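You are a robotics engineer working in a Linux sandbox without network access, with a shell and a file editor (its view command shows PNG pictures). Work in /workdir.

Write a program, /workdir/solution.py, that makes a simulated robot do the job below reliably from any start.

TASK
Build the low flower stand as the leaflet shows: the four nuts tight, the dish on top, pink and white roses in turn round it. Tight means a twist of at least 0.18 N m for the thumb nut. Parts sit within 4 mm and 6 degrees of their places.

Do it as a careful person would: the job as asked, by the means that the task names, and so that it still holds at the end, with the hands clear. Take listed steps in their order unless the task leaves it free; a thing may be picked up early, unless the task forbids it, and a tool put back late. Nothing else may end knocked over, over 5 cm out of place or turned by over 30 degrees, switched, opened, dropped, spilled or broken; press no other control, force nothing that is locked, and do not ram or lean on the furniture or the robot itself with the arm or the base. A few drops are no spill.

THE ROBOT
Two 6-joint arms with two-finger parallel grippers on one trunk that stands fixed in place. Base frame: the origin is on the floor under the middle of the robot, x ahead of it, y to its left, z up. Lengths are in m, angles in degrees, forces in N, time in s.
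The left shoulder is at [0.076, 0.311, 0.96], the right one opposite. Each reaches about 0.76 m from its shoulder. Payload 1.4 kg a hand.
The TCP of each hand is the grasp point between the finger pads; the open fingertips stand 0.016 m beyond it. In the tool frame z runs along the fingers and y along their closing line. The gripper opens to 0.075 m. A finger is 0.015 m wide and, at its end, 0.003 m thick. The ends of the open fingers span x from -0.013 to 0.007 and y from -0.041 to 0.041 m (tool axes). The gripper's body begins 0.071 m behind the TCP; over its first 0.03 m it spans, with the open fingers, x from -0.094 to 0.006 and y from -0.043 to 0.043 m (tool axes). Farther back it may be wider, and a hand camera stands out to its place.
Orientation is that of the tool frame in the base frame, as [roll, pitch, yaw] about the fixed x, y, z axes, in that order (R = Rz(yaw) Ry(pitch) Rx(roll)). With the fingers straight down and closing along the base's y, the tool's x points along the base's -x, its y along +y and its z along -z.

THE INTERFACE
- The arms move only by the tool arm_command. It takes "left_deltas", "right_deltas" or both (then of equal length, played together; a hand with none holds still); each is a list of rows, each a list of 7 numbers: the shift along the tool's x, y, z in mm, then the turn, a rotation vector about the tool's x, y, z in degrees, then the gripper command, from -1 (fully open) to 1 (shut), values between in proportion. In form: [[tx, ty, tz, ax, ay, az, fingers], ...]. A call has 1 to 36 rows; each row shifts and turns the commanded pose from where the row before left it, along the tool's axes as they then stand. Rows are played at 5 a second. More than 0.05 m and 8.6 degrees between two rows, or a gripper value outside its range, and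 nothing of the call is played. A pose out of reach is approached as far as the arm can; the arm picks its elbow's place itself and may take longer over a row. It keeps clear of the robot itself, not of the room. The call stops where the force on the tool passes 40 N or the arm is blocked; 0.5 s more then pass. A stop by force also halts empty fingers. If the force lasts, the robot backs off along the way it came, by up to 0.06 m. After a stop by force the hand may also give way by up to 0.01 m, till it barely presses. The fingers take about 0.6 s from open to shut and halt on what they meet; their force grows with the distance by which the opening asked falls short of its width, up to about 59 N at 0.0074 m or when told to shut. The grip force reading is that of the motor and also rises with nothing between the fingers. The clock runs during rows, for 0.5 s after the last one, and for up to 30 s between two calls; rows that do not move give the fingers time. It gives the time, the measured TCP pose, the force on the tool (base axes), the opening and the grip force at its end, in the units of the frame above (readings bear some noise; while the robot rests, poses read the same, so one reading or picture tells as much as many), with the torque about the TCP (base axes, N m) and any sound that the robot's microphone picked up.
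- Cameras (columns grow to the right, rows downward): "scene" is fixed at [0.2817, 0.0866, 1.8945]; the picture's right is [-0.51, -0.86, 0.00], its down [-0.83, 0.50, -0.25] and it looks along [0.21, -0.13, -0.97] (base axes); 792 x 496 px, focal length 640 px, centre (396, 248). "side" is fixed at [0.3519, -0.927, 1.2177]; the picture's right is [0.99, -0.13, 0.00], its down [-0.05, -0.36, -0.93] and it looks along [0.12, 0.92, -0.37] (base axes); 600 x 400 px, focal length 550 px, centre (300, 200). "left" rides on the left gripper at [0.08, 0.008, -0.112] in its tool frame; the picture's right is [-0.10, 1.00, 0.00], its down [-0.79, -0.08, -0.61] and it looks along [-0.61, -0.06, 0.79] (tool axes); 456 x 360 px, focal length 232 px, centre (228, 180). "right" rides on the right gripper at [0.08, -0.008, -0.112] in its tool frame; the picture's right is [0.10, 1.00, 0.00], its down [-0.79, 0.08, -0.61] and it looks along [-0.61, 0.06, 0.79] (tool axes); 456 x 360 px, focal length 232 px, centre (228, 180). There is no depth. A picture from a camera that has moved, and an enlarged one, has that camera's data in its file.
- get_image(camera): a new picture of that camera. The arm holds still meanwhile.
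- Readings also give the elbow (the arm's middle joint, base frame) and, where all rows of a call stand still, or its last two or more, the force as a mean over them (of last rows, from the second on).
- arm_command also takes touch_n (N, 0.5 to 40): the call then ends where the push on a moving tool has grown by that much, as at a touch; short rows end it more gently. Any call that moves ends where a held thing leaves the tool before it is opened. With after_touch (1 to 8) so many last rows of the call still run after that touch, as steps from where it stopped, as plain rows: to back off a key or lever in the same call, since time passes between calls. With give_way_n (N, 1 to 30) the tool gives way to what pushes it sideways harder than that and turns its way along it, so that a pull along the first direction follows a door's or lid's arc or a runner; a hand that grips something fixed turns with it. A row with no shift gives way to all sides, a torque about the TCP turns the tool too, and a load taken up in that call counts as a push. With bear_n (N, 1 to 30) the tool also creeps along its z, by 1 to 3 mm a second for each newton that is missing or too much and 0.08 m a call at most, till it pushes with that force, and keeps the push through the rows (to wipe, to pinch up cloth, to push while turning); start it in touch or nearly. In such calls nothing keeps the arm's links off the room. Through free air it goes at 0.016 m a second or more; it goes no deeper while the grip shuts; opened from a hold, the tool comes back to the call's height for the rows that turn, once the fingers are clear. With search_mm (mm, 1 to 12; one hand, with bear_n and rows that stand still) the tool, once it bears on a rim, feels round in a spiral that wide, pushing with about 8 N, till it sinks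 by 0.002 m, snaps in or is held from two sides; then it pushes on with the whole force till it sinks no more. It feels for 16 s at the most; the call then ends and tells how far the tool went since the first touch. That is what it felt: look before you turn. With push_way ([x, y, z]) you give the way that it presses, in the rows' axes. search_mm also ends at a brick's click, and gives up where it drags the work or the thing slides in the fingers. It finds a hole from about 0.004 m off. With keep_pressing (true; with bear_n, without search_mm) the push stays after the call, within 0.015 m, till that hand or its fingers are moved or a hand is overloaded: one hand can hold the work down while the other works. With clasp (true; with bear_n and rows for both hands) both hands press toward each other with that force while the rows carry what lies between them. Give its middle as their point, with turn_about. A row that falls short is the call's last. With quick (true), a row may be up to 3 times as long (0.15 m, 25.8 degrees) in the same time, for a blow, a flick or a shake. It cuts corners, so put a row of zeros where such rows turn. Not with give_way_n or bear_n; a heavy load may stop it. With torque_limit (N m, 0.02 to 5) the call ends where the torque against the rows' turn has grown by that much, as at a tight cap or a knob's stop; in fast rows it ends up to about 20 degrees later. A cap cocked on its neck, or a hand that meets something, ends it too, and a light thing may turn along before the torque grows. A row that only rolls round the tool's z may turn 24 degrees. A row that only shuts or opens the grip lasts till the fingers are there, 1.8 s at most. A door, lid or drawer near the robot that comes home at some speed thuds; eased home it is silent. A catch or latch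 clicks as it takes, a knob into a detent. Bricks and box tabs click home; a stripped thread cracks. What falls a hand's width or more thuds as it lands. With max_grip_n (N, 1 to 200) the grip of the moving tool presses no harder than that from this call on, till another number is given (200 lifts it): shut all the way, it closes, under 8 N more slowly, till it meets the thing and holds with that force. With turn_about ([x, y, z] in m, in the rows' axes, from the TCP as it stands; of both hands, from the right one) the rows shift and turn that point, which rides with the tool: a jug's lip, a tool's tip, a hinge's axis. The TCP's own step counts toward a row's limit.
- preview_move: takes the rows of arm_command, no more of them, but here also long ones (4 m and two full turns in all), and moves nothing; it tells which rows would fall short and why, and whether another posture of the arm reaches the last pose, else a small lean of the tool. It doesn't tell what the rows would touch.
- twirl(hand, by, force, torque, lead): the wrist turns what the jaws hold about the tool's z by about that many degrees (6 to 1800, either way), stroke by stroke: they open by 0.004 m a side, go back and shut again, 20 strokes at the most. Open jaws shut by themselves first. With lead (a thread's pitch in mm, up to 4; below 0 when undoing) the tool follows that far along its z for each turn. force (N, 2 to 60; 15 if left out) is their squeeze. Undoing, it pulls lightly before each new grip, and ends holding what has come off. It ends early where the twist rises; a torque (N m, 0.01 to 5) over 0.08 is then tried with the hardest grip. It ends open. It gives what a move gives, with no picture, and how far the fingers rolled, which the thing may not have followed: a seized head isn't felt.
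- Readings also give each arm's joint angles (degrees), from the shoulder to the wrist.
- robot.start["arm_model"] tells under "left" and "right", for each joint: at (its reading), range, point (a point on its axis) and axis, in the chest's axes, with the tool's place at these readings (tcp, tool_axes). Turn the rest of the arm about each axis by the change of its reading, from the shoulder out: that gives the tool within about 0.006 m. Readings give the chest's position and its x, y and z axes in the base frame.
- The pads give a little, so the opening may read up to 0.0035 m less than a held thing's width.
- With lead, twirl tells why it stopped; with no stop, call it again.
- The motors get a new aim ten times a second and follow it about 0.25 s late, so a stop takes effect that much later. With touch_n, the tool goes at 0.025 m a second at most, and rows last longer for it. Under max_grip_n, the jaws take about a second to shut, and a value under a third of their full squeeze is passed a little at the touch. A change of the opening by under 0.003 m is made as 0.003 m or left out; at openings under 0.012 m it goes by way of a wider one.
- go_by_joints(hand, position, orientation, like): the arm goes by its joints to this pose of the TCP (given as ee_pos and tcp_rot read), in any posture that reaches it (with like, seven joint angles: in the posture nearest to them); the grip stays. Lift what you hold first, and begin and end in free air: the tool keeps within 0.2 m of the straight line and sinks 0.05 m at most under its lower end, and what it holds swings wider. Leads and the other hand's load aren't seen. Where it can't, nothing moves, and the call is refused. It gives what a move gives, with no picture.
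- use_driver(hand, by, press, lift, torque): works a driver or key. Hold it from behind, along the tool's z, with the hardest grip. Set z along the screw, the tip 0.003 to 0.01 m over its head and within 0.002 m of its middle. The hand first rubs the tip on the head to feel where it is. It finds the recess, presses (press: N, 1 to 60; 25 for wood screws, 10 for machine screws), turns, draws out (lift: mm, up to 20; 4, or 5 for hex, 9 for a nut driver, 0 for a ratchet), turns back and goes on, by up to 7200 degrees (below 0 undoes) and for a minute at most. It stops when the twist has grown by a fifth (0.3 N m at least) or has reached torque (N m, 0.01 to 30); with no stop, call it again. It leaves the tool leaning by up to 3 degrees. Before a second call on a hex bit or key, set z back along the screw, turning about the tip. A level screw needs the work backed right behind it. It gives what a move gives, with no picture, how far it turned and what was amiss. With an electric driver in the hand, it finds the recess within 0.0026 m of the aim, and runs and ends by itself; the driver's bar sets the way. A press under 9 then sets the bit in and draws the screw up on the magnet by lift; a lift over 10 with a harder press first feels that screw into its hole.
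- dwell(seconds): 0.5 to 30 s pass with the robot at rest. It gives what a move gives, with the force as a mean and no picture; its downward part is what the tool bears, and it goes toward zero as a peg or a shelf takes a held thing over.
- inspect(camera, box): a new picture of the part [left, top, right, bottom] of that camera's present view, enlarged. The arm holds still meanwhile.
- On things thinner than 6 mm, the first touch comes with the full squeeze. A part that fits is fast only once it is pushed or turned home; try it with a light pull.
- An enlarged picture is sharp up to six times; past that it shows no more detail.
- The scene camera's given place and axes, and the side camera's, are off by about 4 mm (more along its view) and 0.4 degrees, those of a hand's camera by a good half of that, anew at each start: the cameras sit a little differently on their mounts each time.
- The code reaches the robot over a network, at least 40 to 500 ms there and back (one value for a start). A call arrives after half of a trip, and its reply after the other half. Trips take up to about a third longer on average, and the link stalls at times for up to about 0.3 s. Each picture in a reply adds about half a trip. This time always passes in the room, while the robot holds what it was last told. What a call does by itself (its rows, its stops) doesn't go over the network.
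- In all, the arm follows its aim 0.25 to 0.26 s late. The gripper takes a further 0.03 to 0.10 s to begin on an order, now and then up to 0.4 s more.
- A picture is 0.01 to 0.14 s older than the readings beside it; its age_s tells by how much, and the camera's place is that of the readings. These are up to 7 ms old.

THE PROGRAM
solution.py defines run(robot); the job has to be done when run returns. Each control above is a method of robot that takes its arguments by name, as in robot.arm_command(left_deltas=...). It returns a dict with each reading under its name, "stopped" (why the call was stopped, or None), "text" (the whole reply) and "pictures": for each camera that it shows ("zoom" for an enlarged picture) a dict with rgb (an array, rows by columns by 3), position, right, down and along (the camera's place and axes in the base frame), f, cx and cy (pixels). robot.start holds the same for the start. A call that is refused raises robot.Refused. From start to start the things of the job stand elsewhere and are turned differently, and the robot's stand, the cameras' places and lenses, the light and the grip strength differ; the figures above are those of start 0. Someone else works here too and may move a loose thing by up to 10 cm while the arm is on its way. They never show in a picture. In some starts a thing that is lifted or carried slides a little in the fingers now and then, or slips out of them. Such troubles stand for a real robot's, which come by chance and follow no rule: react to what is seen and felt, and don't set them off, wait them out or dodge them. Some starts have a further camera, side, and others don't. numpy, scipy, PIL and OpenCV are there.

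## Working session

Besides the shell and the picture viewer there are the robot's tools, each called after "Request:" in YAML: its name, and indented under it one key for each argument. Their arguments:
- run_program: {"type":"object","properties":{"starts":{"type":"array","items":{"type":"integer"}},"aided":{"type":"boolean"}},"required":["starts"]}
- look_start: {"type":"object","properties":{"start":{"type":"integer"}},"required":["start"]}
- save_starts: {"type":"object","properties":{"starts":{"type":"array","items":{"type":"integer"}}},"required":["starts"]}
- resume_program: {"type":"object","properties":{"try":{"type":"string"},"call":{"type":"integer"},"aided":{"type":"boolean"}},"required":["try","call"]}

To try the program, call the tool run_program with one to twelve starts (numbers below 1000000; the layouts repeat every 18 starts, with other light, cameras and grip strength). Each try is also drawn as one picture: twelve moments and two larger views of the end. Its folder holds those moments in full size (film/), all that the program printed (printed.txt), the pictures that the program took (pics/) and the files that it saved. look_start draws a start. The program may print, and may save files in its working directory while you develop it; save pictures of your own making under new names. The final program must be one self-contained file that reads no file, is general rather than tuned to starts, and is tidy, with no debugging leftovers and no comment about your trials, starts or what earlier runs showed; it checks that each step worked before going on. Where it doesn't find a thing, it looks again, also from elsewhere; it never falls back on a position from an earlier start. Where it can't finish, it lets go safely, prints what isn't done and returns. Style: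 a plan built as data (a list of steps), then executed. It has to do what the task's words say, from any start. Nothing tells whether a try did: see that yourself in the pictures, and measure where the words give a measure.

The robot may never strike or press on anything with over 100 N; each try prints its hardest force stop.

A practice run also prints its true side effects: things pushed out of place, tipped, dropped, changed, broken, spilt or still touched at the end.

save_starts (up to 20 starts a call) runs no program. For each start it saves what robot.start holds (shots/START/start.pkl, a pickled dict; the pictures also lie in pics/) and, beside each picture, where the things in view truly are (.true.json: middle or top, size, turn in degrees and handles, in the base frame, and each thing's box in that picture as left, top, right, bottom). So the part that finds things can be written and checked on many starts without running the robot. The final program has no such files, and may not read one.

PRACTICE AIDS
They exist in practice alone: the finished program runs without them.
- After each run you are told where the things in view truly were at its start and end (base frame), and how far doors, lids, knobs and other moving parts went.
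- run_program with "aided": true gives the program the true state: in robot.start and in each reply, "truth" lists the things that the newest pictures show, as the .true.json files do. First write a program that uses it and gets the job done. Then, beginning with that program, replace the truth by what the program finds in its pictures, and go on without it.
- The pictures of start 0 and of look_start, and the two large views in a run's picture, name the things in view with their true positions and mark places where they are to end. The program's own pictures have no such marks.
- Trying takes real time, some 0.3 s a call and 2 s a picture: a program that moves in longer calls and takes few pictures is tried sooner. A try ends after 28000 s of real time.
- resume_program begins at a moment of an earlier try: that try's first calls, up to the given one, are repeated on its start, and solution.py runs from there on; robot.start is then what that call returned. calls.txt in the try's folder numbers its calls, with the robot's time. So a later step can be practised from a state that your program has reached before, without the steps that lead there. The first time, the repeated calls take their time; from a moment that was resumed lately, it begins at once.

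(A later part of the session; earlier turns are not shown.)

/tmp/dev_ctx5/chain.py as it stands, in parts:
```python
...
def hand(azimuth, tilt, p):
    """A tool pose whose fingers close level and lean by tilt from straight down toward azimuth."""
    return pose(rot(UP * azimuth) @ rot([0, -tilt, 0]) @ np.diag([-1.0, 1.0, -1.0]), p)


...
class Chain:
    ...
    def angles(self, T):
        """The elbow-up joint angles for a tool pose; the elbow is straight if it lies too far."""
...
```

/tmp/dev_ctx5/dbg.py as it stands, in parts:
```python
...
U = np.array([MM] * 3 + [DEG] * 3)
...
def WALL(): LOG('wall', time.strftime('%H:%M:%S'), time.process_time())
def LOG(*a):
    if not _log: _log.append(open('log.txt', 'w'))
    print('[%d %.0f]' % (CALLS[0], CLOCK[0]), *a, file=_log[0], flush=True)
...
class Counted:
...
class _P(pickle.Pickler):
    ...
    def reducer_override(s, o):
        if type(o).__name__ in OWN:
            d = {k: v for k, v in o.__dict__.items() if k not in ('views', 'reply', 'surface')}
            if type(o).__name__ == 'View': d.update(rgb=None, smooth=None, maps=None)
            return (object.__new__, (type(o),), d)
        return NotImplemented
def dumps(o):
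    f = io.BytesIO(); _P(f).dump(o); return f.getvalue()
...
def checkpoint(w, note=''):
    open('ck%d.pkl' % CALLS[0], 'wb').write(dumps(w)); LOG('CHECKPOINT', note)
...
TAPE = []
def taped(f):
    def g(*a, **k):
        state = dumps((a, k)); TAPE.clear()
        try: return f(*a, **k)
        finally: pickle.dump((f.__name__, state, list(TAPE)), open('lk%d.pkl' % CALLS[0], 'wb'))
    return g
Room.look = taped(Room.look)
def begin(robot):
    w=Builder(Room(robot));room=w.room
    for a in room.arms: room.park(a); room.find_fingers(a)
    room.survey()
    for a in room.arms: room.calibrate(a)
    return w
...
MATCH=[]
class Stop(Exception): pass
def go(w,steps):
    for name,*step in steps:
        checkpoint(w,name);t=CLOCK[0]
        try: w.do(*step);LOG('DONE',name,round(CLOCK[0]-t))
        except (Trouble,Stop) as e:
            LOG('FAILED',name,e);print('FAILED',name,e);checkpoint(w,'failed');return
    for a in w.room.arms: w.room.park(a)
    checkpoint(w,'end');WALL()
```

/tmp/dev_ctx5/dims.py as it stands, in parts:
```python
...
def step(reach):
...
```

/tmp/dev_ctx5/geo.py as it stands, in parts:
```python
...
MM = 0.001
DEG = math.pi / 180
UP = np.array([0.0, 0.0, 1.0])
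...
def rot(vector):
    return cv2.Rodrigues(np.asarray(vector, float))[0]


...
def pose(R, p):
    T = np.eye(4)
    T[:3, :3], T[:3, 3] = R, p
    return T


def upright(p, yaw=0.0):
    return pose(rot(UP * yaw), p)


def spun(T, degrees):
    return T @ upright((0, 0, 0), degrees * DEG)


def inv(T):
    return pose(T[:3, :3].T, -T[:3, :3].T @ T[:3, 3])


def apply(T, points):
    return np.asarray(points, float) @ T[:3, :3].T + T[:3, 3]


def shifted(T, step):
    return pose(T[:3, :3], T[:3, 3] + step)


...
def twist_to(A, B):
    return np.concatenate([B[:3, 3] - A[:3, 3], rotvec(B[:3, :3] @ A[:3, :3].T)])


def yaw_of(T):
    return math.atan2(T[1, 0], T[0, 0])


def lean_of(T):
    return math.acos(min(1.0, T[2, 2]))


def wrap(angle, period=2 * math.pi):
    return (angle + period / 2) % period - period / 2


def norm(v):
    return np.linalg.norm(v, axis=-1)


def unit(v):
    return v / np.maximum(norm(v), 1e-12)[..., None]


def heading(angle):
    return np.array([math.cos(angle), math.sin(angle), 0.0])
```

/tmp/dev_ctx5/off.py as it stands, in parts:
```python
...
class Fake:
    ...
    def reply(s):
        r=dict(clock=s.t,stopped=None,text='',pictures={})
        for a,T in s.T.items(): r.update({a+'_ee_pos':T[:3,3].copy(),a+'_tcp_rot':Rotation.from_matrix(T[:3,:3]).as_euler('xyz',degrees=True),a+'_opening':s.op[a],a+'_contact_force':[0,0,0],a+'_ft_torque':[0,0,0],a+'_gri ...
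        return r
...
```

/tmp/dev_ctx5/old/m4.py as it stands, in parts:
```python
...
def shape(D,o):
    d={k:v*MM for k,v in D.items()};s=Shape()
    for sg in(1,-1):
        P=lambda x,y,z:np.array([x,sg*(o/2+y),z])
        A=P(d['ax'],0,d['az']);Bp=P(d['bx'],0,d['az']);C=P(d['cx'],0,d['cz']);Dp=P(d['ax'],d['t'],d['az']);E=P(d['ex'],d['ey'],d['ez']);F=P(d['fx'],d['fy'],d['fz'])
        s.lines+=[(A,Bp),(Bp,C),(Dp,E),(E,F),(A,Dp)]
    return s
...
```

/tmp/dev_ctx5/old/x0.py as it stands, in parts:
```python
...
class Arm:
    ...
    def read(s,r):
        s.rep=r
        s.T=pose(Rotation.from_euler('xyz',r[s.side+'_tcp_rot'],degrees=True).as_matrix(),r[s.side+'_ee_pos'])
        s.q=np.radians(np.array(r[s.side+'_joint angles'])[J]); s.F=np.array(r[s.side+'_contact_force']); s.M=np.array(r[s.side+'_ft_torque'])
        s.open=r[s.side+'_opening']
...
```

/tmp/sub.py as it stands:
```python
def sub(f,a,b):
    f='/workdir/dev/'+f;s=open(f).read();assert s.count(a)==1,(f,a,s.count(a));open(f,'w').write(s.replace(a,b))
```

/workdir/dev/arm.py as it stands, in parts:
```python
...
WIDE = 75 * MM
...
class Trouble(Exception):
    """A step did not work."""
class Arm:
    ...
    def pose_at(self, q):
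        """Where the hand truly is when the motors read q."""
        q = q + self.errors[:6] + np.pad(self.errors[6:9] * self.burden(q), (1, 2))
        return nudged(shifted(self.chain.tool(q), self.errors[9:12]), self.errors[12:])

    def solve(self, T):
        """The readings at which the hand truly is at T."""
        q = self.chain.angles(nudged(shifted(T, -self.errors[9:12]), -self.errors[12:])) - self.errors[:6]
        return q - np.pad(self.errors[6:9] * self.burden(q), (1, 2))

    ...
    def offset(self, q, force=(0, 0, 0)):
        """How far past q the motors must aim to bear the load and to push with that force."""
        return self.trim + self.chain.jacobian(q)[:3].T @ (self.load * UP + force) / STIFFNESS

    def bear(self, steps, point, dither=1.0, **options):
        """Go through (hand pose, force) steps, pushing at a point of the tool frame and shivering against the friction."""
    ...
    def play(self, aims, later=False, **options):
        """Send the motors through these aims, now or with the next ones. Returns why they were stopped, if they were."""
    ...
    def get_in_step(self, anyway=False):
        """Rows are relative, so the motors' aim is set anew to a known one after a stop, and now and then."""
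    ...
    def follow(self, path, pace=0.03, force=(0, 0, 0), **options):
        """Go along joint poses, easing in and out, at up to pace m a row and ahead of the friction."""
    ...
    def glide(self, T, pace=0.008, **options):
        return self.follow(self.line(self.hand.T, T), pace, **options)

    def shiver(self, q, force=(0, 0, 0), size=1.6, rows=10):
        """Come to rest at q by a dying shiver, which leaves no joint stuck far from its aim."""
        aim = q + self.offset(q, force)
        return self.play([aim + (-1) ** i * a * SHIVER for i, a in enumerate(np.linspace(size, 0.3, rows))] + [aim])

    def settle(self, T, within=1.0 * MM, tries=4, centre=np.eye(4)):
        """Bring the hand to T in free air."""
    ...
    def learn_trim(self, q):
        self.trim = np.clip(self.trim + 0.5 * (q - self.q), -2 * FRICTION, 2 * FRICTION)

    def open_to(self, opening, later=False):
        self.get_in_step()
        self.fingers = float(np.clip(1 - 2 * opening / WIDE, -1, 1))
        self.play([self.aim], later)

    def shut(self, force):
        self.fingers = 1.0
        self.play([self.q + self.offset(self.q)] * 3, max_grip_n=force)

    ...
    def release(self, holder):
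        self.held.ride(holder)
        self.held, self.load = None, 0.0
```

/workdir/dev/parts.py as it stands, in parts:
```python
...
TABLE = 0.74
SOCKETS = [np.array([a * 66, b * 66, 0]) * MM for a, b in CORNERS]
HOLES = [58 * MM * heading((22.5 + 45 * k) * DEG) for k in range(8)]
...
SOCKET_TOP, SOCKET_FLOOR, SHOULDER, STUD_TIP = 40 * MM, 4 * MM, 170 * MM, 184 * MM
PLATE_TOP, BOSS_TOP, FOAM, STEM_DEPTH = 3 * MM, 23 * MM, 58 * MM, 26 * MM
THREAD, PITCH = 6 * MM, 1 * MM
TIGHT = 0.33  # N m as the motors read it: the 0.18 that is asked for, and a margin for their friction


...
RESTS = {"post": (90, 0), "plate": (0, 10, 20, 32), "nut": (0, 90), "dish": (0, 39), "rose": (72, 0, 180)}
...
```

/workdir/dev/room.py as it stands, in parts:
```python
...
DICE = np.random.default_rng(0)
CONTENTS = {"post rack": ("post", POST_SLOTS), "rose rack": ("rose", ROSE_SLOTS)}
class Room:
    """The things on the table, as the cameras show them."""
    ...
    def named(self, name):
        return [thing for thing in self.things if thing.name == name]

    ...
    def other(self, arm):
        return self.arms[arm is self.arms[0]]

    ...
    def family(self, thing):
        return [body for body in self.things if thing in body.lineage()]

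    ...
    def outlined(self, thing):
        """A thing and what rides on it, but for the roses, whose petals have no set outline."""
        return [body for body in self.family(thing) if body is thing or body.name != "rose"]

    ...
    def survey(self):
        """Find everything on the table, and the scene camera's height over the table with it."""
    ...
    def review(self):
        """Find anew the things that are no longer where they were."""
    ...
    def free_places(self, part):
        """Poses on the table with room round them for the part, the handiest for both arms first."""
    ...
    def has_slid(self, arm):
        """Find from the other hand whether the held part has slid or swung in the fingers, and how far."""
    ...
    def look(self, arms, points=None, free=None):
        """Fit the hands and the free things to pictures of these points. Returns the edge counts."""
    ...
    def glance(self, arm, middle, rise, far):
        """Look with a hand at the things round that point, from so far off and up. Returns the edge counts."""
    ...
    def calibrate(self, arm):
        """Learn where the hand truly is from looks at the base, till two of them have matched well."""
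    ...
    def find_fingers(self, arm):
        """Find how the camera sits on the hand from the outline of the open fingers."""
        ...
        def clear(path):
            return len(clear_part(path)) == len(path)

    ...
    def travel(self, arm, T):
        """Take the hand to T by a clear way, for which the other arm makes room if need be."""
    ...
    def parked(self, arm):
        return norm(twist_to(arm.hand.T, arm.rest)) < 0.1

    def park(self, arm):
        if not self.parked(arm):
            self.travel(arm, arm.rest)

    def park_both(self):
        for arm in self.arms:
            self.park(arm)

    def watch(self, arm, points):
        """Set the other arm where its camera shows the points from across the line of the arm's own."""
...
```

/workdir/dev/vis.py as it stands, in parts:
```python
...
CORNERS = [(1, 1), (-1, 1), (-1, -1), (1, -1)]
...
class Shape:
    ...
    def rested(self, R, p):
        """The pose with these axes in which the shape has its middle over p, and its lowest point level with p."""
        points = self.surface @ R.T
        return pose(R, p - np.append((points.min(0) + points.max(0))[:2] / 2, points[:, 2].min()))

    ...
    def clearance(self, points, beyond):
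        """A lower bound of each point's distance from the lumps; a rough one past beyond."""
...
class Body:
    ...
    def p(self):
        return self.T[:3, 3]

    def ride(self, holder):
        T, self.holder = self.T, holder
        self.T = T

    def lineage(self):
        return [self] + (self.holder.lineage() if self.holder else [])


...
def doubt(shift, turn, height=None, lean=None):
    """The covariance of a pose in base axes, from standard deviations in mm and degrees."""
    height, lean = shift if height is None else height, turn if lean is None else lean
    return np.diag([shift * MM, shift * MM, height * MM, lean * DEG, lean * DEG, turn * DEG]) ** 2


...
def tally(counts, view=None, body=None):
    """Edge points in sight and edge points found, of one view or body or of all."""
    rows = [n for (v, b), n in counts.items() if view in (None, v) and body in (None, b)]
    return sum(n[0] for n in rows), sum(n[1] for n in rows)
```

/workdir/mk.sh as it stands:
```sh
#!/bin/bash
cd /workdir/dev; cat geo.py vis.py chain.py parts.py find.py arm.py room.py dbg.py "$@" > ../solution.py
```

```bash
cd /workdir; cat > dev/work.py <<'EOF'


# ---------------------------------------------------------------- taking and placing

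# Where on the fingers (tool x, z) the part's axis lies and how high on the part (mm), its width there and
# the opening to come with (mm), the squeeze and the part's weight (N), the tilts that may be used (degrees),
# the angle after which the part looks the same (degrees), how far it is lifted free, and how far it can
# slide in the fingers without leaving them (mm).
Grip = collections.namedtuple("Grip", "pinch height width opening squeeze weight tilts period lift slide")
STEP = 7.5
AZIMUTHS = np.arange(0, 360, STEP)
GRIPS = {
    "post": Grip((0, 3), 82, 12, 30, 59, 0.6, range(61, 77, 3), 90, 98, 50),
    "plate": Grip((6, 13), 7, 36, 56, 59, 2.7, range(35, 56, 3), 90, 35, 8),
    "nut": Grip((6, 14), 5, 25, 42, 25, 0.7, range(30, 56, 5), STEP, 25, 0),
    "dish": Grip((0, 3), 92, 40, 55, 30, 2.6, range(45, 76, 5), 45, 30, 0),
    "rose": Grip((0, 6), 47, 38, 50, 15, 0.1, range(40, 76, 5), STEP, 35, 0),
}
FALLEN = {
    "post": GRIPS["post"]._replace(pinch=(-2, 13), tilts=range(61, 121, 6)),
    "nut": GRIPS["nut"]._replace(pinch=(0, 10), height=7, tilts=range(-54, 140, 8)),
    "rose": GRIPS["rose"]._replace(tilts=range(40, 140, 8)),
}


def hold(grip, azimuth, tilt):
    """The hand's pose in the frame of the part that it holds, from angles in degrees."""
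    R = hand(azimuth * DEG, tilt * DEG, np.zeros(3))[:3, :3]
    return pose(R, (UP * grip.height - R @ (grip.pinch[0], 0, grip.pinch[1])) * MM)


def backed(T, distance):
    return shifted(T, -distance * T[:3, 2])


def around(p, radius, low, high):
    return p + np.array([(a * radius, b * radius, z) for a, b in CORNERS for z in (low, high)])


def astray(part):
    """Whether a part is loose, but doesn't stand on the table."""
    return not part.holder and (lean_of(part.T) > 3 * DEG or part.p[2] > TABLE + 2 * MM)


def release_pose(part, place, grasp):
    """The pose in which a part is let go at a place. On the table it lies, or leans as far as the hand needs."""
    if place[2, 3] > TABLE + 1 * MM:
        return place
    tilt = math.atan2(-grasp[2, 0], -grasp[2, 2]) / DEG
    lean = tilt - np.clip(tilt - RESTS[part.name][0], -25, 48 if part.name in FALLEN else 80)
    return part.shape.rested(place[:3, :3] @ rot(grasp[:3, 1] * lean * DEG), place[:3, 3] + UP * 3 * MM * (abs(lean) > 1))


class Handling:
    """Chooses how to hold parts, takes them, and brings them to a pose."""

    def __init__(self, room):
        self.room = room
        self.whim = 0.0  # how much chance has a say in the choice of a grasp, so that a new try differs from the last

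    def ease(self, arm, part, H, opening):
        """How easily the hand gets to H, where it holds the part, and away: 0 or less if not at all."""
        grip, room = GRIPS[part.name], self.room
        lifted = shifted(H, UP * grip.lift * MM)
        if any(arm.chain.leeway(arm.chain.angles(X)) < 0 for X in (H, lifted)):
            return -1.0
        qs = [arm.solve(X) for X in (H, backed(H, 0.02), backed(H, 0.05), lifted)]
        leeway = min(arm.chain.leeway(q) for q in qs)
        if leeway < 2 * DEG:
            return -1.0
        gap = room.clearance(arm, qs, opening * MM, [part] + room.other(arm).bodies, False,
                             slack=grip.height < 10 or H[2, 3] < TABLE + 0.025).min()
        ease = min(gap / (10 * MM), leeway / (12 * DEG), 1.0) + 0.1 * gap / 0.03 + 0.1 * leeway
        return ease * DICE.uniform(1 - self.whim, 1) if gap > 0 else -1.0

    def arcs(self, arm, nut, place, grasp):
        """From each azimuth, how many degrees a hand with this grasp can turn a nut at that place clockwise."""
        qs = {i: arm.solve(spun(place, azimuth) @ grasp) for i, azimuth in enumerate(AZIMUTHS)}
        qs = {i: q for i, q in qs.items() if arm.chain.leeway(q) > 4 * DEG}
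        free = np.zeros(len(AZIMUTHS), bool)
        if qs:
            free[list(qs)] = self.room.clearance(arm, list(qs.values()), 46 * MM, [nut] + self.room.other(arm).bodies,
                                                 False, 0.012, True) > 6 * MM
        return STEP * np.array([min(np.argmin(np.roll(free, -i - 1)[::-1]) - 1, 20) for i in range(len(free))])

    def placings(self, arm, part, place, grasp, turns):
        """How easily a hand with this grasp holds the part at the place, turned by each of these angles."""
        eases = np.array([self.ease(arm, part, release_pose(part, spun(place, turn), grasp) @ grasp, GRIPS[part.name].width + 10)
                          for turn in turns])
        if part.name == "nut" and place[2, 3] > TABLE + 0.1:
            return np.minimum(1.5 * eases, self.arcs(arm, part, place, grasp) / 150)
        return eases

    def choose(self, arm, part, T, place):
        """The easiest grasp that takes the part from T to the place, after its ease."""
        usual, best = GRIPS[part.name], (-1.0, None)
        grip = FALLEN.get(part.name, usual) if lean_of(T) > 45 * DEG else usual
        azimuths = AZIMUTHS[AZIMUTHS % (90 if part.name == "post" else STEP) == 0]
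        for tilt in grip.tilts:
            liking, grasps = 1 - 0.008 * abs(tilt - usual.tilts[0]), [hold(grip, azimuth, tilt) for azimuth in azimuths]
            taking = np.array([self.ease(arm, part, T @ grasp, grip.opening) for grasp in grasps])
            if taking.max() * liking > max(best[0], 0):
                placing = self.placings(arm, part, place, grasps[0], azimuths)
                placing = np.array([placing[(azimuths - azimuth) % grip.period == 0].max() for azimuth in azimuths])
                eases = liking * np.minimum(taking, placing) * (0.8 + 0.2 * np.maximum(taking, placing).clip(0, 1))
                best = max(best, (eases.max(), grasps[np.argmax(eases)]), key=lambda option: option[0])
        return best

    def handiest(self, parts, place):
        """Of all ways to bring one of these parts to the place: the best one's ease, grasp, arm and part."""
        options = []
        for arm, part in sorted(itertools.product(self.room.arms, parts), key=lambda pair: norm(pair[0].chain.origin - pair[1].p)):
            options.append((*self.choose(arm, part, part.T, place), arm, part))
            if options[-1][0] > 0.5 + self.whim:
                break
        return max(options, key=lambda option: option[0])

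    def facing(self, arm, place):
        """The held part's pose at the place, turned by whole periods to where the arm holds it most easily, or None."""
        turns, grasp = np.arange(0, 360, GRIPS[arm.held.name].period), inv(arm.held.seat)
        eases = self.placings(arm, arm.held, place, grasp, turns)
        return release_pose(arm.held, spun(place, turns[np.argmax(eases)]), grasp) if eases.max() > 0 else None

    def holding(self):
        return next((arm for arm in self.room.arms if arm.held), None)

    def fetch(self, parts, place):
        """Get one of these parts into a hand that can bring it to the place. Returns the arm and the part's goal."""
        parts = list(filter(astray, parts)) or parts
        for _ in range(5):
            arm = self.holding()
            if not arm:
                ease, grasp, arm, part = self.handiest(parts, place)
                LOG('fetch', part.name, arm.side, round(ease, 2), part.p, None if grasp is None else round(math.atan2(-grasp[2, 0], -grasp[2, 2]) / DEG))
                if ease <= 0:
                    self.relay(parts, place)
                    continue
                self.take(arm, part, grasp)
            goal = self.facing(arm, place)
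            if goal is not None:
                return arm, goal
            self.relay([arm.held], place)
        raise Trouble(f"no arm can bring a {parts[0].name} to its place")

    def relay(self, parts, place=None):
        """Set one of these parts down on the table, where an arm can take it on to the place."""
        room, arm = self.room, self.holding()
        for T in room.free_places(parts[0])[:24:2]:
            if place is None or RESTS[parts[0].name][0] or any(self.choose(taker, parts[0], T, place)[0] > 0.1 for taker in room.arms):
                if not self.holding():
                    ease, grasp, arm, part = self.handiest(parts, T)
                    if ease <= 0:
                        continue
                    LOG('relay grasp', arm.side, round(ease, 2), round(math.atan2(-grasp[2, 0], -grasp[2, 2]) / DEG))
                    self.take(arm, part, grasp)
                goal = self.facing(arm, T)
                if goal is not None:
                    LOG('RELAY', arm.held.name, goal[:3, 3], round(lean_of(goal) / DEG))
                    return self.set_down(arm, goal)
        raise Trouble(f"no arm can bring a {parts[0].name} to its place")

    def set_down(self, arm, goal):
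        """Let the held part down on the table, and see where it has come to rest."""
        room, part = self.room, arm.held
        room.travel(arm, shifted(goal, UP * (0.02 + arm.slide * max(goal[2, 2], 0))) @ inv(part.seat))
        room.look([arm], None, {part: doubt(2, 2)})
        self.sink(arm, goal, 1.0)
        self.let_go(arm, None)
        part.lost = True
        room.review()

    def grip(self, arm, part, grasp):
        """Close in on a part by the hand's own camera, and shut the fingers on it."""
        room, grip = self.room, GRIPS[part.name]
        arm.open_to(grip.opening * MM)
        room.travel(arm, backed(part.T @ grasp, 0.05))
        rack = part.holder if part.holder and part.holder.name in CONTENTS else part
        free = {part: doubt(0.7, 1, 0.01, 0.5), rack: doubt(3, 4, 3, 3) if astray(part) else doubt(2, 1, 0.01, 0.01)}
        for distance in (0.015, 0):
            counts = room.look([arm], around(np.append((part.T @ grasp)[:2, 3] if astray(part) else part.p[:2], part.p[2]), 0.06, 0, 0.1), free)
            seen, found = np.sum([tally(counts, body=body) for body in room.family(rack)], axis=0)
            if found < max(10, 0.4 * seen):
                raise Trouble(f"the {part.name} is not where it was")
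            arm.glide(backed(part.T @ grasp, distance))
        arm.settle(part.T @ grasp, 1.5 * MM)
        LOG('settle miss', twist_to(arm.hand.T, part.T @ grasp) / U, arm.trim / DEG)
        arm.shut(grip.squeeze)
        LOG('shut', arm.opening, arm.reply[arm.side + '_gripper_force'], twist_to(arm.hand.T, part.T @ grasp) / U)
        if abs(arm.opening - (grip.width - 1) * MM) > 4 * MM:
            raise Trouble(f"the {part.name} is not between the fingers")
        part.T = shifted(part.T, -arm.hand.T[:3, 1] * apply(inv(arm.hand.T), apply(part.T, UP * grip.height * MM))[1])
        arm.carry(part, grip)

    def take(self, arm, part, grasp):
        self.grip(arm, part, grasp)
        arm.glide(shifted(arm.hand.T, UP * GRIPS[part.name].lift * MM), 0.006)
        LOG('lifted', arm.opening, arm.reply[arm.side + '_gripper_force'])

    def sight(self, arm, points, unsure=1.0):
        """Measure the held part against the stand round these points, from both hands. Returns whether it shows."""
        room = self.room
        counts = room.look([arm, room.other(arm)], points, {arm.held: doubt(1.2 * unsure, unsure)})
        seen, found = np.sum([tally(counts, body=body) for body in room.outlined(room.named("base")[0])], axis=0)
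        if found < 0.35 * seen:
            raise Trouble("the stand is not where it was")
        seen, found = tally(counts, body=arm.held)
        return found > max(12, 0.5 * seen)

    def check_hold(self, arm, points):
        """See how the held part lies in the fingers."""
        shows = self.sight(arm, points, 2)
        if not (self.sight(arm, points, 2) if self.room.has_slid(arm) else shows):
            raise Trouble(f"the {arm.held.name} is not seen in the fingers")

    def fits(self, arm, T):
        """Whether the arm can hold its part at T."""
        q = arm.solve(T @ inv(arm.held.seat))
        return arm.chain.leeway(q) > 2 * DEG and self.room.clearance(arm, [q], arm.opening, load=False, slack=True)[0] > 2 * MM

    def carry(self, arm, T, points):
        """Bring the held part to T, high enough to clear the stand had it slid, with the other hand's camera on these points."""
        self.room.travel(arm, shifted(T, UP * arm.slide) @ inv(arm.held.seat))
        self.room.watch(arm, points)
        self.check_hold(arm, points)
        if arm.slide > 0.02 and self.fits(arm, T):
            arm.glide(T @ inv(arm.held.seat))
            self.room.watch(arm, points)
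            self.check_hold(arm, points)

    def hover(self, arm, T, points, within):
        """Bring the held part to T, in free air, by what both hands' cameras show."""
        part = arm.held
        if not self.fits(arm, T):
            raise Trouble(f"the {part.name} lies badly in the fingers")
        arm.glide(T @ inv(part.seat), 0.005)
        for _ in range(5):
            arm.settle(T @ inv(part.seat), within, 3, part.seat)
            self.sight(arm, points)
            miss = twist_to(part.T, T)
            LOG('hover', miss / U, arm.trim / DEG)
            if norm(miss[:2]) < 1.3 * within and abs(miss[2]) < 3.5 * MM and norm(miss[3:]) < 1.3 * DEG:
                return
        if norm(miss[:2]) > 3 * within or abs(miss[2]) > 7 * MM:
            raise Trouble(f"the {part.name} does not come to rest over its place")

    def press(self, arm, steps):
        """Go through (part pose, force) steps, pushing at the held part's foot."""
        seat = arm.held.seat
        if arm.bear([(T @ inv(seat), force) for T, force in steps], seat[:3, 3]):
            raise Trouble(f"the {arm.held.name} met something")

    def sink(self, arm, goal, force):
        """Let the held part down to its goal, press it home, and ease off."""
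        part = arm.held
        heights = np.linspace(part.p[2] - goal[2, 3], 0, int(abs(part.p[2] - goal[2, 3]) / (3 * MM)) + 2)
        self.press(arm, [(shifted(goal, UP * z), -1.0 * UP) for z in heights] + [(goal, -force * s * UP) for s in (0.6, 1, 1, 1, 1)])
        LOG('sunk', twist_to(goal, part.T) / U)
        arm.load = 0.0
        self.press(arm, [(shifted(goal, UP * (part.p[2] - goal[2, 3])), -force * s * UP) for s in (0.6, 0.3, 0.1, 0.1, 0.1)])

    def dips(self, arm, mouth):
        """Whether the held part goes past this pose under the lightest of pushes."""
        self.press(arm, [(shifted(mouth, -UP * depth * MM), np.zeros(3)) for depth in (-2, 0, 1, 2, 3, 4, 5, 6, 7, 8, 9, 9, 9)])
        LOG('dipped', twist_to(mouth, arm.held.T) / U)
        return arm.held.p[2] < mouth[2, 3] - 4 * MM

    def sits(self, part, goal, leniency=1.0):
        miss = twist_to(goal, part.T) / leniency
        LOG('sits', part.name, miss * leniency / U)
        return norm(miss[:2]) < 2.5 * MM and -3.5 * MM < miss[2] < 1.8 * MM and norm(miss[3:5]) < 2.5 * DEG

    def raise_to(self, arm, T, points):
        """After a miss, lift the held part straight up to the height of T."""
        arm.load = GRIPS[arm.held.name].weight
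        for _ in range(2):
            arm.glide(shifted(arm.hand.T, UP * max(T[2, 3] - arm.held.p[2], 0)), 0.005)
            self.check_hold(arm, points)
            if arm.held.p[2] > T[2, 3] - 5 * MM:
                break

    def lower(self, arm, goal, height, points, force):
        """Let the held part down from that height onto its goal. A part that a miss would upset is tried lightly first."""
        part, mouth = arm.held, shifted(goal, UP * height)
        for aside in [np.zeros(3)] * 2 + [1.1 * MM * heading(angle * DEG) for angle in (0, 120, 240)]:
            self.hover(arm, shifted(mouth, aside + UP * 4 * MM), points, 1.0 * MM)
            if part.name != "rose" or self.dips(arm, shifted(mouth, aside)):
                self.sink(arm, goal, force)
                if self.sight(arm, points) and self.sits(part, goal):
                    return
            self.raise_to(arm, shifted(mouth, UP * 0.009), points)
        raise Trouble(f"the {part.name} does not go onto its place")

    def let_go(self, arm, holder):
        width = GRIPS[arm.held.name].width
        arm.release(holder)
        arm.open_to((width + 10) * MM)
        arm.glide(backed(arm.hand.T, 0.05))

    def withdraw(self):
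        """Take both hands out of the way, with what they hold."""
        room = self.room
        for arm in sorted(room.arms, key=lambda arm: room.clearance(arm, [arm.q], arm.opening)[0]):
            arm.trim, arm.load = np.zeros(6), GRIPS[arm.held.name].weight if arm.held else 0.0
            arm.get_in_step(anyway=True)
            if not arm.held:
                arm.open_to(min(max(arm.opening + 8 * MM, 24 * MM), WIDE))
            if room.clearance(arm, [arm.q], arm.opening)[0] < 5 * MM:
                arm.glide(shifted(arm.hand.T, UP * GRIPS[arm.held.name].lift * MM) if arm.held else backed(arm.hand.T, 0.04))
            room.park(arm)


# ---------------------------------------------------------------- the steps of the leaflet

class Builder(Handling):
    """Each step leaves alone what is done already, so that it can be tried again."""

    sockets = ()

    @property
    def base(self):
        return self.room.named("base")[0]

    def loose(self, name, tint=None):
        """The parts of a kind that are not yet in the stand."""
        return [part for part in self.room.named(name) if self.base not in part.lineage() and part.tint == tint]

    def fitted(self, name, place):
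        """The part of that kind that the stand has at this place, or None."""
        return next((part for part in self.room.family(self.base) if part.name == name and norm(part.p - place[:3, 3]) < 0.015), None)

    def on_base(self, offset):
        return self.base.T @ upright(offset)

    def leave(self, arm, holder, goal, points):
        """Let go of the part, and see that it stays at its goal."""
        room, part = self.room, arm.held
        self.let_go(arm, holder)
        part.T = goal
        seen, found = tally(room.look([arm, room.other(arm)], points, {part: doubt(1.0, 1.0)}), body=part)
        LOG('left', part.name, found, seen)
        if found < 0.3 * seen or not self.sits(part, goal, 1.5):
            part.ride(None)
            raise Trouble(f"the {part.name} has not stayed in its place")
        part.T = spun(goal, wrap(yaw_of(part.T) - yaw_of(goal)) / DEG * (part.name == "dish"))

    def take_stock(self):
        """Find the things, and how the hands and their cameras truly lie."""
        room = self.room
        for arm in room.arms:
            room.park(arm)
            room.find_fingers(arm)
        room.survey()
        for arm in room.arms:
            room.calibrate(arm)
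        self.sockets = sorted(SOCKETS, key=lambda socket: -norm(apply(self.base.T, socket)[:2]))

    def fit_post(self, number):
        """Set a post's lowest corner into the socket, push it into the socket's corner, and stand it up there."""
        place = self.on_base(self.sockets[number] + UP * SOCKET_FLOOR)
        if self.fitted("post", place):
            return
        arm, goal = self.fetch(self.loose("post"), place)
        post, mouth = arm.held, shifted(goal, UP * (SOCKET_TOP - SOCKET_FLOOR))
        points = around(mouth[:3, 3], 0.02, -0.02, 0.06)
        self.carry(arm, shifted(mouth, UP * 0.015), points)

        def leaning(corner, inside, lean, height):
            R = rot(np.cross(UP, unit(corner)) * lean * DEG)
            return pose(R @ mouth[:3, :3], mouth[:3, 3] + (corner * (6 - inside) + UP * height - R @ corner * 6) * MM)

        corners = sorted((mouth[:3, :3] @ (a, b, 0) for a, b in CORNERS), key=lambda way: way @ arm.hand.T[:3, 2])
        for corner in [way for way in corners if self.fits(arm, leaning(way, 3, 10, 2))][:2] * 2:
            self.hover(arm, leaning(corner, 3, 10, 3), points, 1.5 * MM)
            self.press(arm, [(leaning(corner, 3, 10, -1), -1.5 * s * UP) for s in (0.3, 0.6, 1, 1, 1)]
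                       + [(leaning(corner, 3 - 3 * s, 10, -2), 1.3 * s * corner - 1.5 * UP) for s in (0.2, 0.4, 0.6, 0.8, 1, 1, 1, 1)]
                       + [(leaning(corner, 0, 10 - 10 * s, -3), (1.3 - 0.5 * s) * corner - (1.5 + s) * UP) for s in np.linspace(0.1, 1, 10)]
                       + [(leaning(corner, 0, 0, -5), s * corner - 2.5 * UP) for s in (0.55, 0.3, 0, 0, 0)])
            miss = twist_to(mouth, post.T)
            LOG('entered', miss / U)
            if miss[2] < -5 * MM and norm(miss[:2]) < 4.5 * MM:
                self.sink(arm, goal, 4)
                if self.sight(arm, points) and self.sits(post, goal):
                    return self.leave(arm, self.base, goal, points)
            self.raise_to(arm, shifted(mouth, UP * 0.014), points)
        raise Trouble("the post does not go into its socket")

    def lay_plate(self):
        place = self.on_base(UP * (SOCKET_FLOOR + SHOULDER))
        if not self.fitted("plate", place):
            arm, goal = self.fetch(self.loose("plate"), place)
            points = around(goal[:3, 3], 0.085, -0.04, 0.03)
            self.carry(arm, shifted(goal, UP * 0.026), points)
            self.lower(arm, goal, STUD_TIP - SHOULDER, points, 3)
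            self.leave(arm, self.base, goal, points)

    def start_nut(self, place):
        """Set a nut on its stud and give it its first turn. Returns the arm, which is still round the nut."""
        arm, goal = self.fetch(self.loose("nut"), shifted(place, UP * THREAD))
        nut, points = arm.held, around(place[:3, 3], 0.03, -0.02, 0.03)
        self.carry(arm, shifted(goal, UP * 0.02), points)
        self.lower(arm, goal, STUD_TIP - SHOULDER - PLATE_TOP - THREAD, points, 1.5)
        grasp = inv(nut.seat)
        path = self.swing(arm, goal, grasp, 0, -max(self.arcs(arm, nut, goal, grasp)[0], STEP))
        self.make_room(arm, path)
        arm.follow(path, force=-1.5 * UP)
        arm.release(self.base)
        nut.T = goal
        return arm

    def swing(self, arm, T, grasp, start, end):
        return [arm.solve(spun(T, azimuth) @ grasp) for azimuth in np.linspace(start, end, int(abs(end - start) / 8) + 2)]

    def make_room(self, arm, path):
        if self.room.clearance(arm, path, 46 * MM, self.room.things, False).min() < 15 * MM:
            self.room.park(self.room.other(arm))

    def nut_height(self, arm, nut, place):
        """How far the nut stands above its seat."""
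        nut.T, helper = upright((*place[:2, 3], nut.p[2])), self.room.other(arm)
        for unsure in (1.5, 4):
            counts = self.room.look([arm] + [helper] * (not self.room.parked(helper)), around(place[:3, 3], 0.04, -0.03, 0.03),
                                    {nut: doubt(unsure / 3, 1, unsure)})
            seen, found = tally(counts, body=nut)
            LOG('height', twist_to(place, nut.T)[:5] / U[:5], seen, found)
            if found > max(10, 0.4 * seen):
                return nut.p[2] - place[2, 3]
        nut.ride(None)
        raise Trouble("the nut is not seen on its stud")

    def best_stroke(self, arms, nut, place):
        """The longest stroke on a nut: its arc, arm, grasp and first pose."""
        grip, level, strokes = GRIPS["nut"]._replace(pinch=(5, 15)), shifted(place, UP * 1 * MM), []
        for arm, tilt in itertools.product(arms, grip.tilts):
            arcs = self.arcs(arm, nut, level, hold(grip, 0, tilt))
            strokes.append((arcs.max(), arm, hold(grip, 0, tilt), spun(level, AZIMUTHS[np.argmax(arcs)])))
        return max(strokes, key=lambda stroke: stroke[0])

    def screw_nut(self, number):
        """Run a nut down in light strokes, and tighten it with the hardest grip."""
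        room, place = self.room, self.on_base(self.sockets[number] + UP * (SOCKET_FLOOR + SHOULDER + PLATE_TOP))
        starter = None if self.fitted("nut", place) else self.start_nut(place)
        nut = self.fitted("nut", place)
        arc, arm, grasp, start = self.best_stroke(room.arms, nut, place)
        if starter and self.best_stroke([starter], nut, place)[0] >= 0.7 * arc:
            arc, arm, grasp, start = self.best_stroke([starter], nut, place)
        LOG('arc', arm.side, round(math.atan2(-grasp[2, 0], -grasp[2, 2]) / DEG), round(wrap(yaw_of(start)) / DEG), arc)
        if arc < 3 * STEP:
            raise Trouble("no hand has room to turn the nut")
        if arm is not starter or arm.hand.T[2, 0] > -0.3:
            self.withdraw()
            arm.open_to(46 * MM)
            room.travel(arm, backed(start @ grasp, 0.04))
            self.nut_height(arm, nut, place)
            arm.glide(start @ grasp)
        self.make_room(arm, self.swing(arm, start, grasp, 0, -arc))
        height = nut.p[2] - place[2, 3]
        for stroke in range(int(10 * 360 / arc)):
            if stroke % 4 == 3:
                height = self.nut_height(arm, nut, place)
            arm.open_to(46 * MM, later=True)
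            ahead = apply(inv(start), arm.hand.p + arm.hand.T[:3, 2])
            path = self.swing(arm, start, grasp, (math.atan2(ahead[1], ahead[0]) / DEG - 90) % -360 + 90, 0)
            arm.follow(path, 0.06, quick=True, max_grip_n=200)
            LOG('back', twist_to(arm.pose_at(path[-1]), arm.hand.T) / U, arm.trim / DEG)
            arm.learn_trim(path[-1])
            arm.get_in_step(anyway=norm(arm.hand.p - arm.pose_at(path[-1])[:3, 3]) > 7 * MM)
            if height > 0.2 * MM:
                turn, starting = min(arc, 360 * height / PITCH), height > THREAD - 1 * MM
                arm.open_to((GRIPS["nut"].width - 2.5) * MM, later=True)
                path = self.swing(arm, start, grasp, 0, -turn)
                arm.follow(path, 0.033 if starting else 0.05, force=-(1.5 if starting else 0.3) * UP, quick=not starting)
                LOG('stroke', stroke, twist_to(arm.pose_at(path[-1]), arm.hand.T) / U, arm.wrench, arm.opening, arm.reply[arm.side + '_gripper_force'])
                height -= PITCH * turn / 360
                nut.T = shifted(place, UP * max(height, 0))
            elif self.tighten(arm, self.swing(arm, start, grasp, 0, -arc)):
                break
        else:
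            raise Trouble("the nut does not get tight")
        arm.open_to(46 * MM)
        arm.glide(backed(arm.hand.T, 0.05))
        if abs(self.nut_height(arm, nut, place)) > 1.5 * MM:
            raise Trouble("the nut is not down on the plate")
        nut.T = place

    def tighten(self, arm, path):
        """Turn along the path bit by bit with the hardest grip. Returns whether the twist has shown the nut tight."""
        arm.open_to(0, later=True)
        twists = []
        for q in path[1:]:
            if arm.play([q + arm.offset(q)]):
                return False
            LOG('  twist', arm.wrench, twist_to(arm.pose_at(q), arm.hand.T) / U, arm.opening)
            if arm.wrench[5] > TIGHT:
                arm.shiver(q, size=1.0, rows=6)
                LOG('  shivered', arm.wrench, twist_to(arm.pose_at(q), arm.hand.T) / U)
                twists.append(arm.wrench[5])
                if max(twists) > TIGHT or sum(twist > FAIRLY_TIGHT for twist in twists) > 1:
                    return True
        return False

    def set_dish(self):
        plate = self.room.named("plate")[0]
        place = plate.T @ upright(UP * PLATE_TOP)
        if not self.fitted("dish", place):
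            arm, goal = self.fetch(self.loose("dish"), place)
            points = around(goal[:3, 3], 0.075, -0.01, 0.09)
            self.carry(arm, shifted(goal, UP * 0.036), points)
            self.lower(arm, goal, BOSS_TOP - PLATE_TOP, points, 3)
            self.leave(arm, plate, goal, points)

    def square_dish(self):
        """The dish's pose, turned by whole holes to where its axes come nearest to the base's."""
        dish = self.room.named("dish")[0]
        return spun(dish.T, 45 * round(wrap(yaw_of(self.base.T) - yaw_of(dish.T)) / (45 * DEG)))

    def rose_place(self, number):
        return self.square_dish() @ upright(HOLES[number] + UP * (FOAM - STEM_DEPTH))

    def plant_rose(self, tint, number):
        room, dish = self.room, self.room.named("dish")[0]
        if not self.fitted("rose", self.rose_place(number)):
            arm, goal = self.fetch(self.loose("rose", tint), self.rose_place(number))
            seat, points = inv(dish.T) @ goal, around(goal[:3, 3], 0.04, 0.01, 0.09)
            self.carry(arm, shifted(goal, UP * (STEM_DEPTH + 0.012)), points)
            room.look([arm, room.other(arm)], around(dish.p, 0.085, -0.02, 0.09), {dish: doubt(0.5, 1.0, 0.01, 0.01)})
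            LOG('dish', dish.p, wrap(yaw_of(dish.T) - yaw_of(self.base.T), 45 * DEG) / DEG)
            self.lower(arm, dish.T @ seat, STEM_DEPTH, points, 2)
            self.leave(arm, dish, dish.T @ seat, points)

    def check_top(self):
        """Look the top over from both hands. Set in anew a rose that doesn't sit, and turn the dish true."""
        room, dish = self.room, self.room.named("dish")[0]
        points = around(dish.p, 0.085, -0.02, 0.1)
        for _ in range(4):
            for tint, number in ROSES:
                self.plant_rose(tint, number)
            for arm in room.arms:
                room.glance(arm, dish.p + UP * 0.03, 32, 0.3)
            seen, found = tally(room.look(room.arms, points, {dish: doubt(0.5, 2, 0.01, 0.01)}), body=dish)
            if found < max(40, 0.4 * seen):
                raise Trouble("the dish is not seen on the plate")
            seats = {rose: rose.seat for rose in room.named("rose")}
            counts = room.look(room.arms, points, {rose: doubt(1, 1, 2) for rose in seats})
            for rose, seat in seats.items():
                seen, found = tally(counts, body=rose)
                LOG('top rose', found, seen)
                if seen > 25 and (found < 0.2 * seen or not self.sits(rose, dish.T @ seat, 2)):
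                    rose.ride(None)
                else:
                    rose.seat = seat
            error = wrap(yaw_of(self.base.T) - yaw_of(self.square_dish())) / DEG
            LOG('top', error)
            if not all(rose.holder for rose in seats):
                room.review()
            elif abs(error) > 2:
                self.turn_dish(spun(dish.T, error), points)
            else:
                return
        raise Trouble("the top does not come right")

    def turn_dish(self, goal, points):
        """Turn the dish on its boss by the flower in its middle."""
        dish, plate = self.room.named("dish")[0], self.room.named("plate")[0]
        ease, grasp, arm, _ = self.handiest([dish], goal)
        if ease <= 0:
            raise Trouble("no hand has room to turn the dish")
        self.grip(arm, dish, grasp)
        arm.load = 0.0
        arm.shiver(arm.solve(upright(dish.p, yaw_of(goal)) @ inv(dish.seat)))
        self.let_go(arm, plate)
        dish.T = goal

    def do(self, action, *details):
        """Do a step; where it goes wrong, clear the view, look round and try another way. Returns whether it is done."""
        for attempt in range(6):
            self.whim = min(0.2 * attempt, 0.6)
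            try:
                if attempt:
                    self.withdraw()
                self.room.review()
                action(self, *details)
                return True
            except (Trouble, self.room.robot.Refused, ValueError) as trouble:
                LOG('TROUBLE', trouble, '' if isinstance(trouble, Trouble) else __import__('traceback').format_exc())
                print("Trouble:", trouble)
        return False

    def clear_away(self):
        """Set down what is still in a hand, and park both."""
        if self.holding():
            self.relay([self.holding().held])
        self.room.park_both()


ROSES = [("pink", number) for number in (0, 2, 4, 6)] + [("white", number) for number in (1, 3, 5, 7)]
PLAN = [
    ("finding the things", Builder.take_stock),
    *[(f"post {number + 1}", Builder.fit_post, number) for number in range(4)],
    ("the plate", Builder.lay_plate),
    *[(f"nut {number + 1}", Builder.screw_nut, number) for number in range(4)],
    ("the dish", Builder.set_dish),
    *[(f"the {tint} rose in hole {number + 1}", Builder.plant_rose, tint, number) for tint, number in ROSES],
    ("the last check", Builder.check_top),
]


def run(robot):
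    builder = Builder(Room(robot))
    undone = list(itertools.dropwhile(lambda step: builder.do(*step[1:]), PLAN))
    for thing in builder.room.things:
        thing.lost = False
    if not builder.do(Builder.clear_away):
        print("The hands are not clear.")
    print("Not done: " + ", ".join(step[0] for step in undone) if undone else "The flower stand is built.")
EOF
python - <<'EOF'
exec(open('/tmp/sub.py').read())
sub('parts.py','''TIGHT = 0.33  # N m as the motors read it: the 0.18 that is asked for, and a margin for their friction
''','''# N m as the motors read it: the 0.18 that is asked for, and a margin for their friction that one reading or two need
TIGHT, FAIRLY_TIGHT = 0.33, 0.25
''')
s=open('/workdir/dev/dbg.py').read()
s=s[:s.index('def begin(robot)')]+'''class Stop(Exception): pass
def go(w,steps,finish=True):
    for name,*step in steps:
        checkpoint(w,name);t=CLOCK[0]
        if w.do(*step): LOG('DONE',name,round(CLOCK[0]-t))
        else:
            LOG('FAILED',name);print('FAILED',name);checkpoint(w,'failed');break
    for t in w.room.things: t.lost=False
    if finish: w.do(Builder.clear_away)
    checkpoint(w,'end');WALL()
'''
s=s.replace("if k not in ('views', 'reply', 'surface')}","if k not in ('views', 'reply', 'surface')}\n            if 'earlier' in d: d['earlier'] = [None if e is None else e.astype(np.uint8) for e in d['earlier']]")
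s=s.replace("Room.look = taped(Room.look)","Room.look = taped(Room.look); Room.has_slid = taped(Room.has_slid)")
s=s.replace("state = dumps((a, k)); TAPE.clear()","e = a[0].earlier; a[0].earlier = []; state = dumps((a, k)); a[0].earlier = e; TAPE.clear()")
open('/workdir/dev/dbg.py','w').write(s)
EOF
cat > dev/e10.py <<'EOF'
def run(robot):
    robot=Counted(robot);WALL()
    go(Builder(Room(robot)),PLAN)
EOF
./mk.sh work.py e10.py; cat /tmp/t1.py; cat /tmp/t3.py; du -sh runs; df -h /workdir | tail -1
```

```text
exec(open('/workdir/dev/off.py').read())
blind()
def log(*a):
    if a[0] in ('fetch','arc','RELAY','route by search'): print('   ',*a)
LOG=log
for s in map(int,sys.argv[1:]):
    w,f=layout(s);room=w.room;L,R=room.arms;base=room.named('base')[0];t0=time.time()
    for a in room.arms: room.park(a)
    far=sorted(SOCKETS,key=lambda s:-norm(apply(base.T,s)[:2]))
    for p,k in zip(room.named('post'),far): p.ride(base);p.T=base.T@upright(k+UP*SOCKET_FLOOR)
    p=room.named('plate')[0];p.ride(base);p.T=base.T@upright(UP*(SOCKET_FLOOR+SHOULDER))
    steps=[(w.screw_nut,k) for k in far]+[(w.set_dish,)]+[(w.plant_rose,'pink',h) for h in HOLES[::2]]+[(w.plant_rose,'white',h) for h in HOLES[1::2]]
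    for st in steps:
        try: st[0](*st[1:]);print(s,st[0].__name__,st[1:],'ok',round(f.t),round(time.time()-t0))
        except Trouble as e:
            print(s,st[0].__name__,st[1:],'TROUBLE',e)
            for a in room.arms:
                if a.held: a.release(base)
exec(open('/workdir/dev/off.py').read())
blind()
for s in map(int,sys.argv[1:]):
    w,f=layout(s)
    [w.room.park(a) for a in w.room.arms];go(w,w.plan());print(s,round(f.t))
print(''.join(l for l in open('/tmp/log.txt') if 'FAIL' in l or 'TROU' in l))
2.7G	runs
/dev/vda        252G  4.2G   77G   6% /
```

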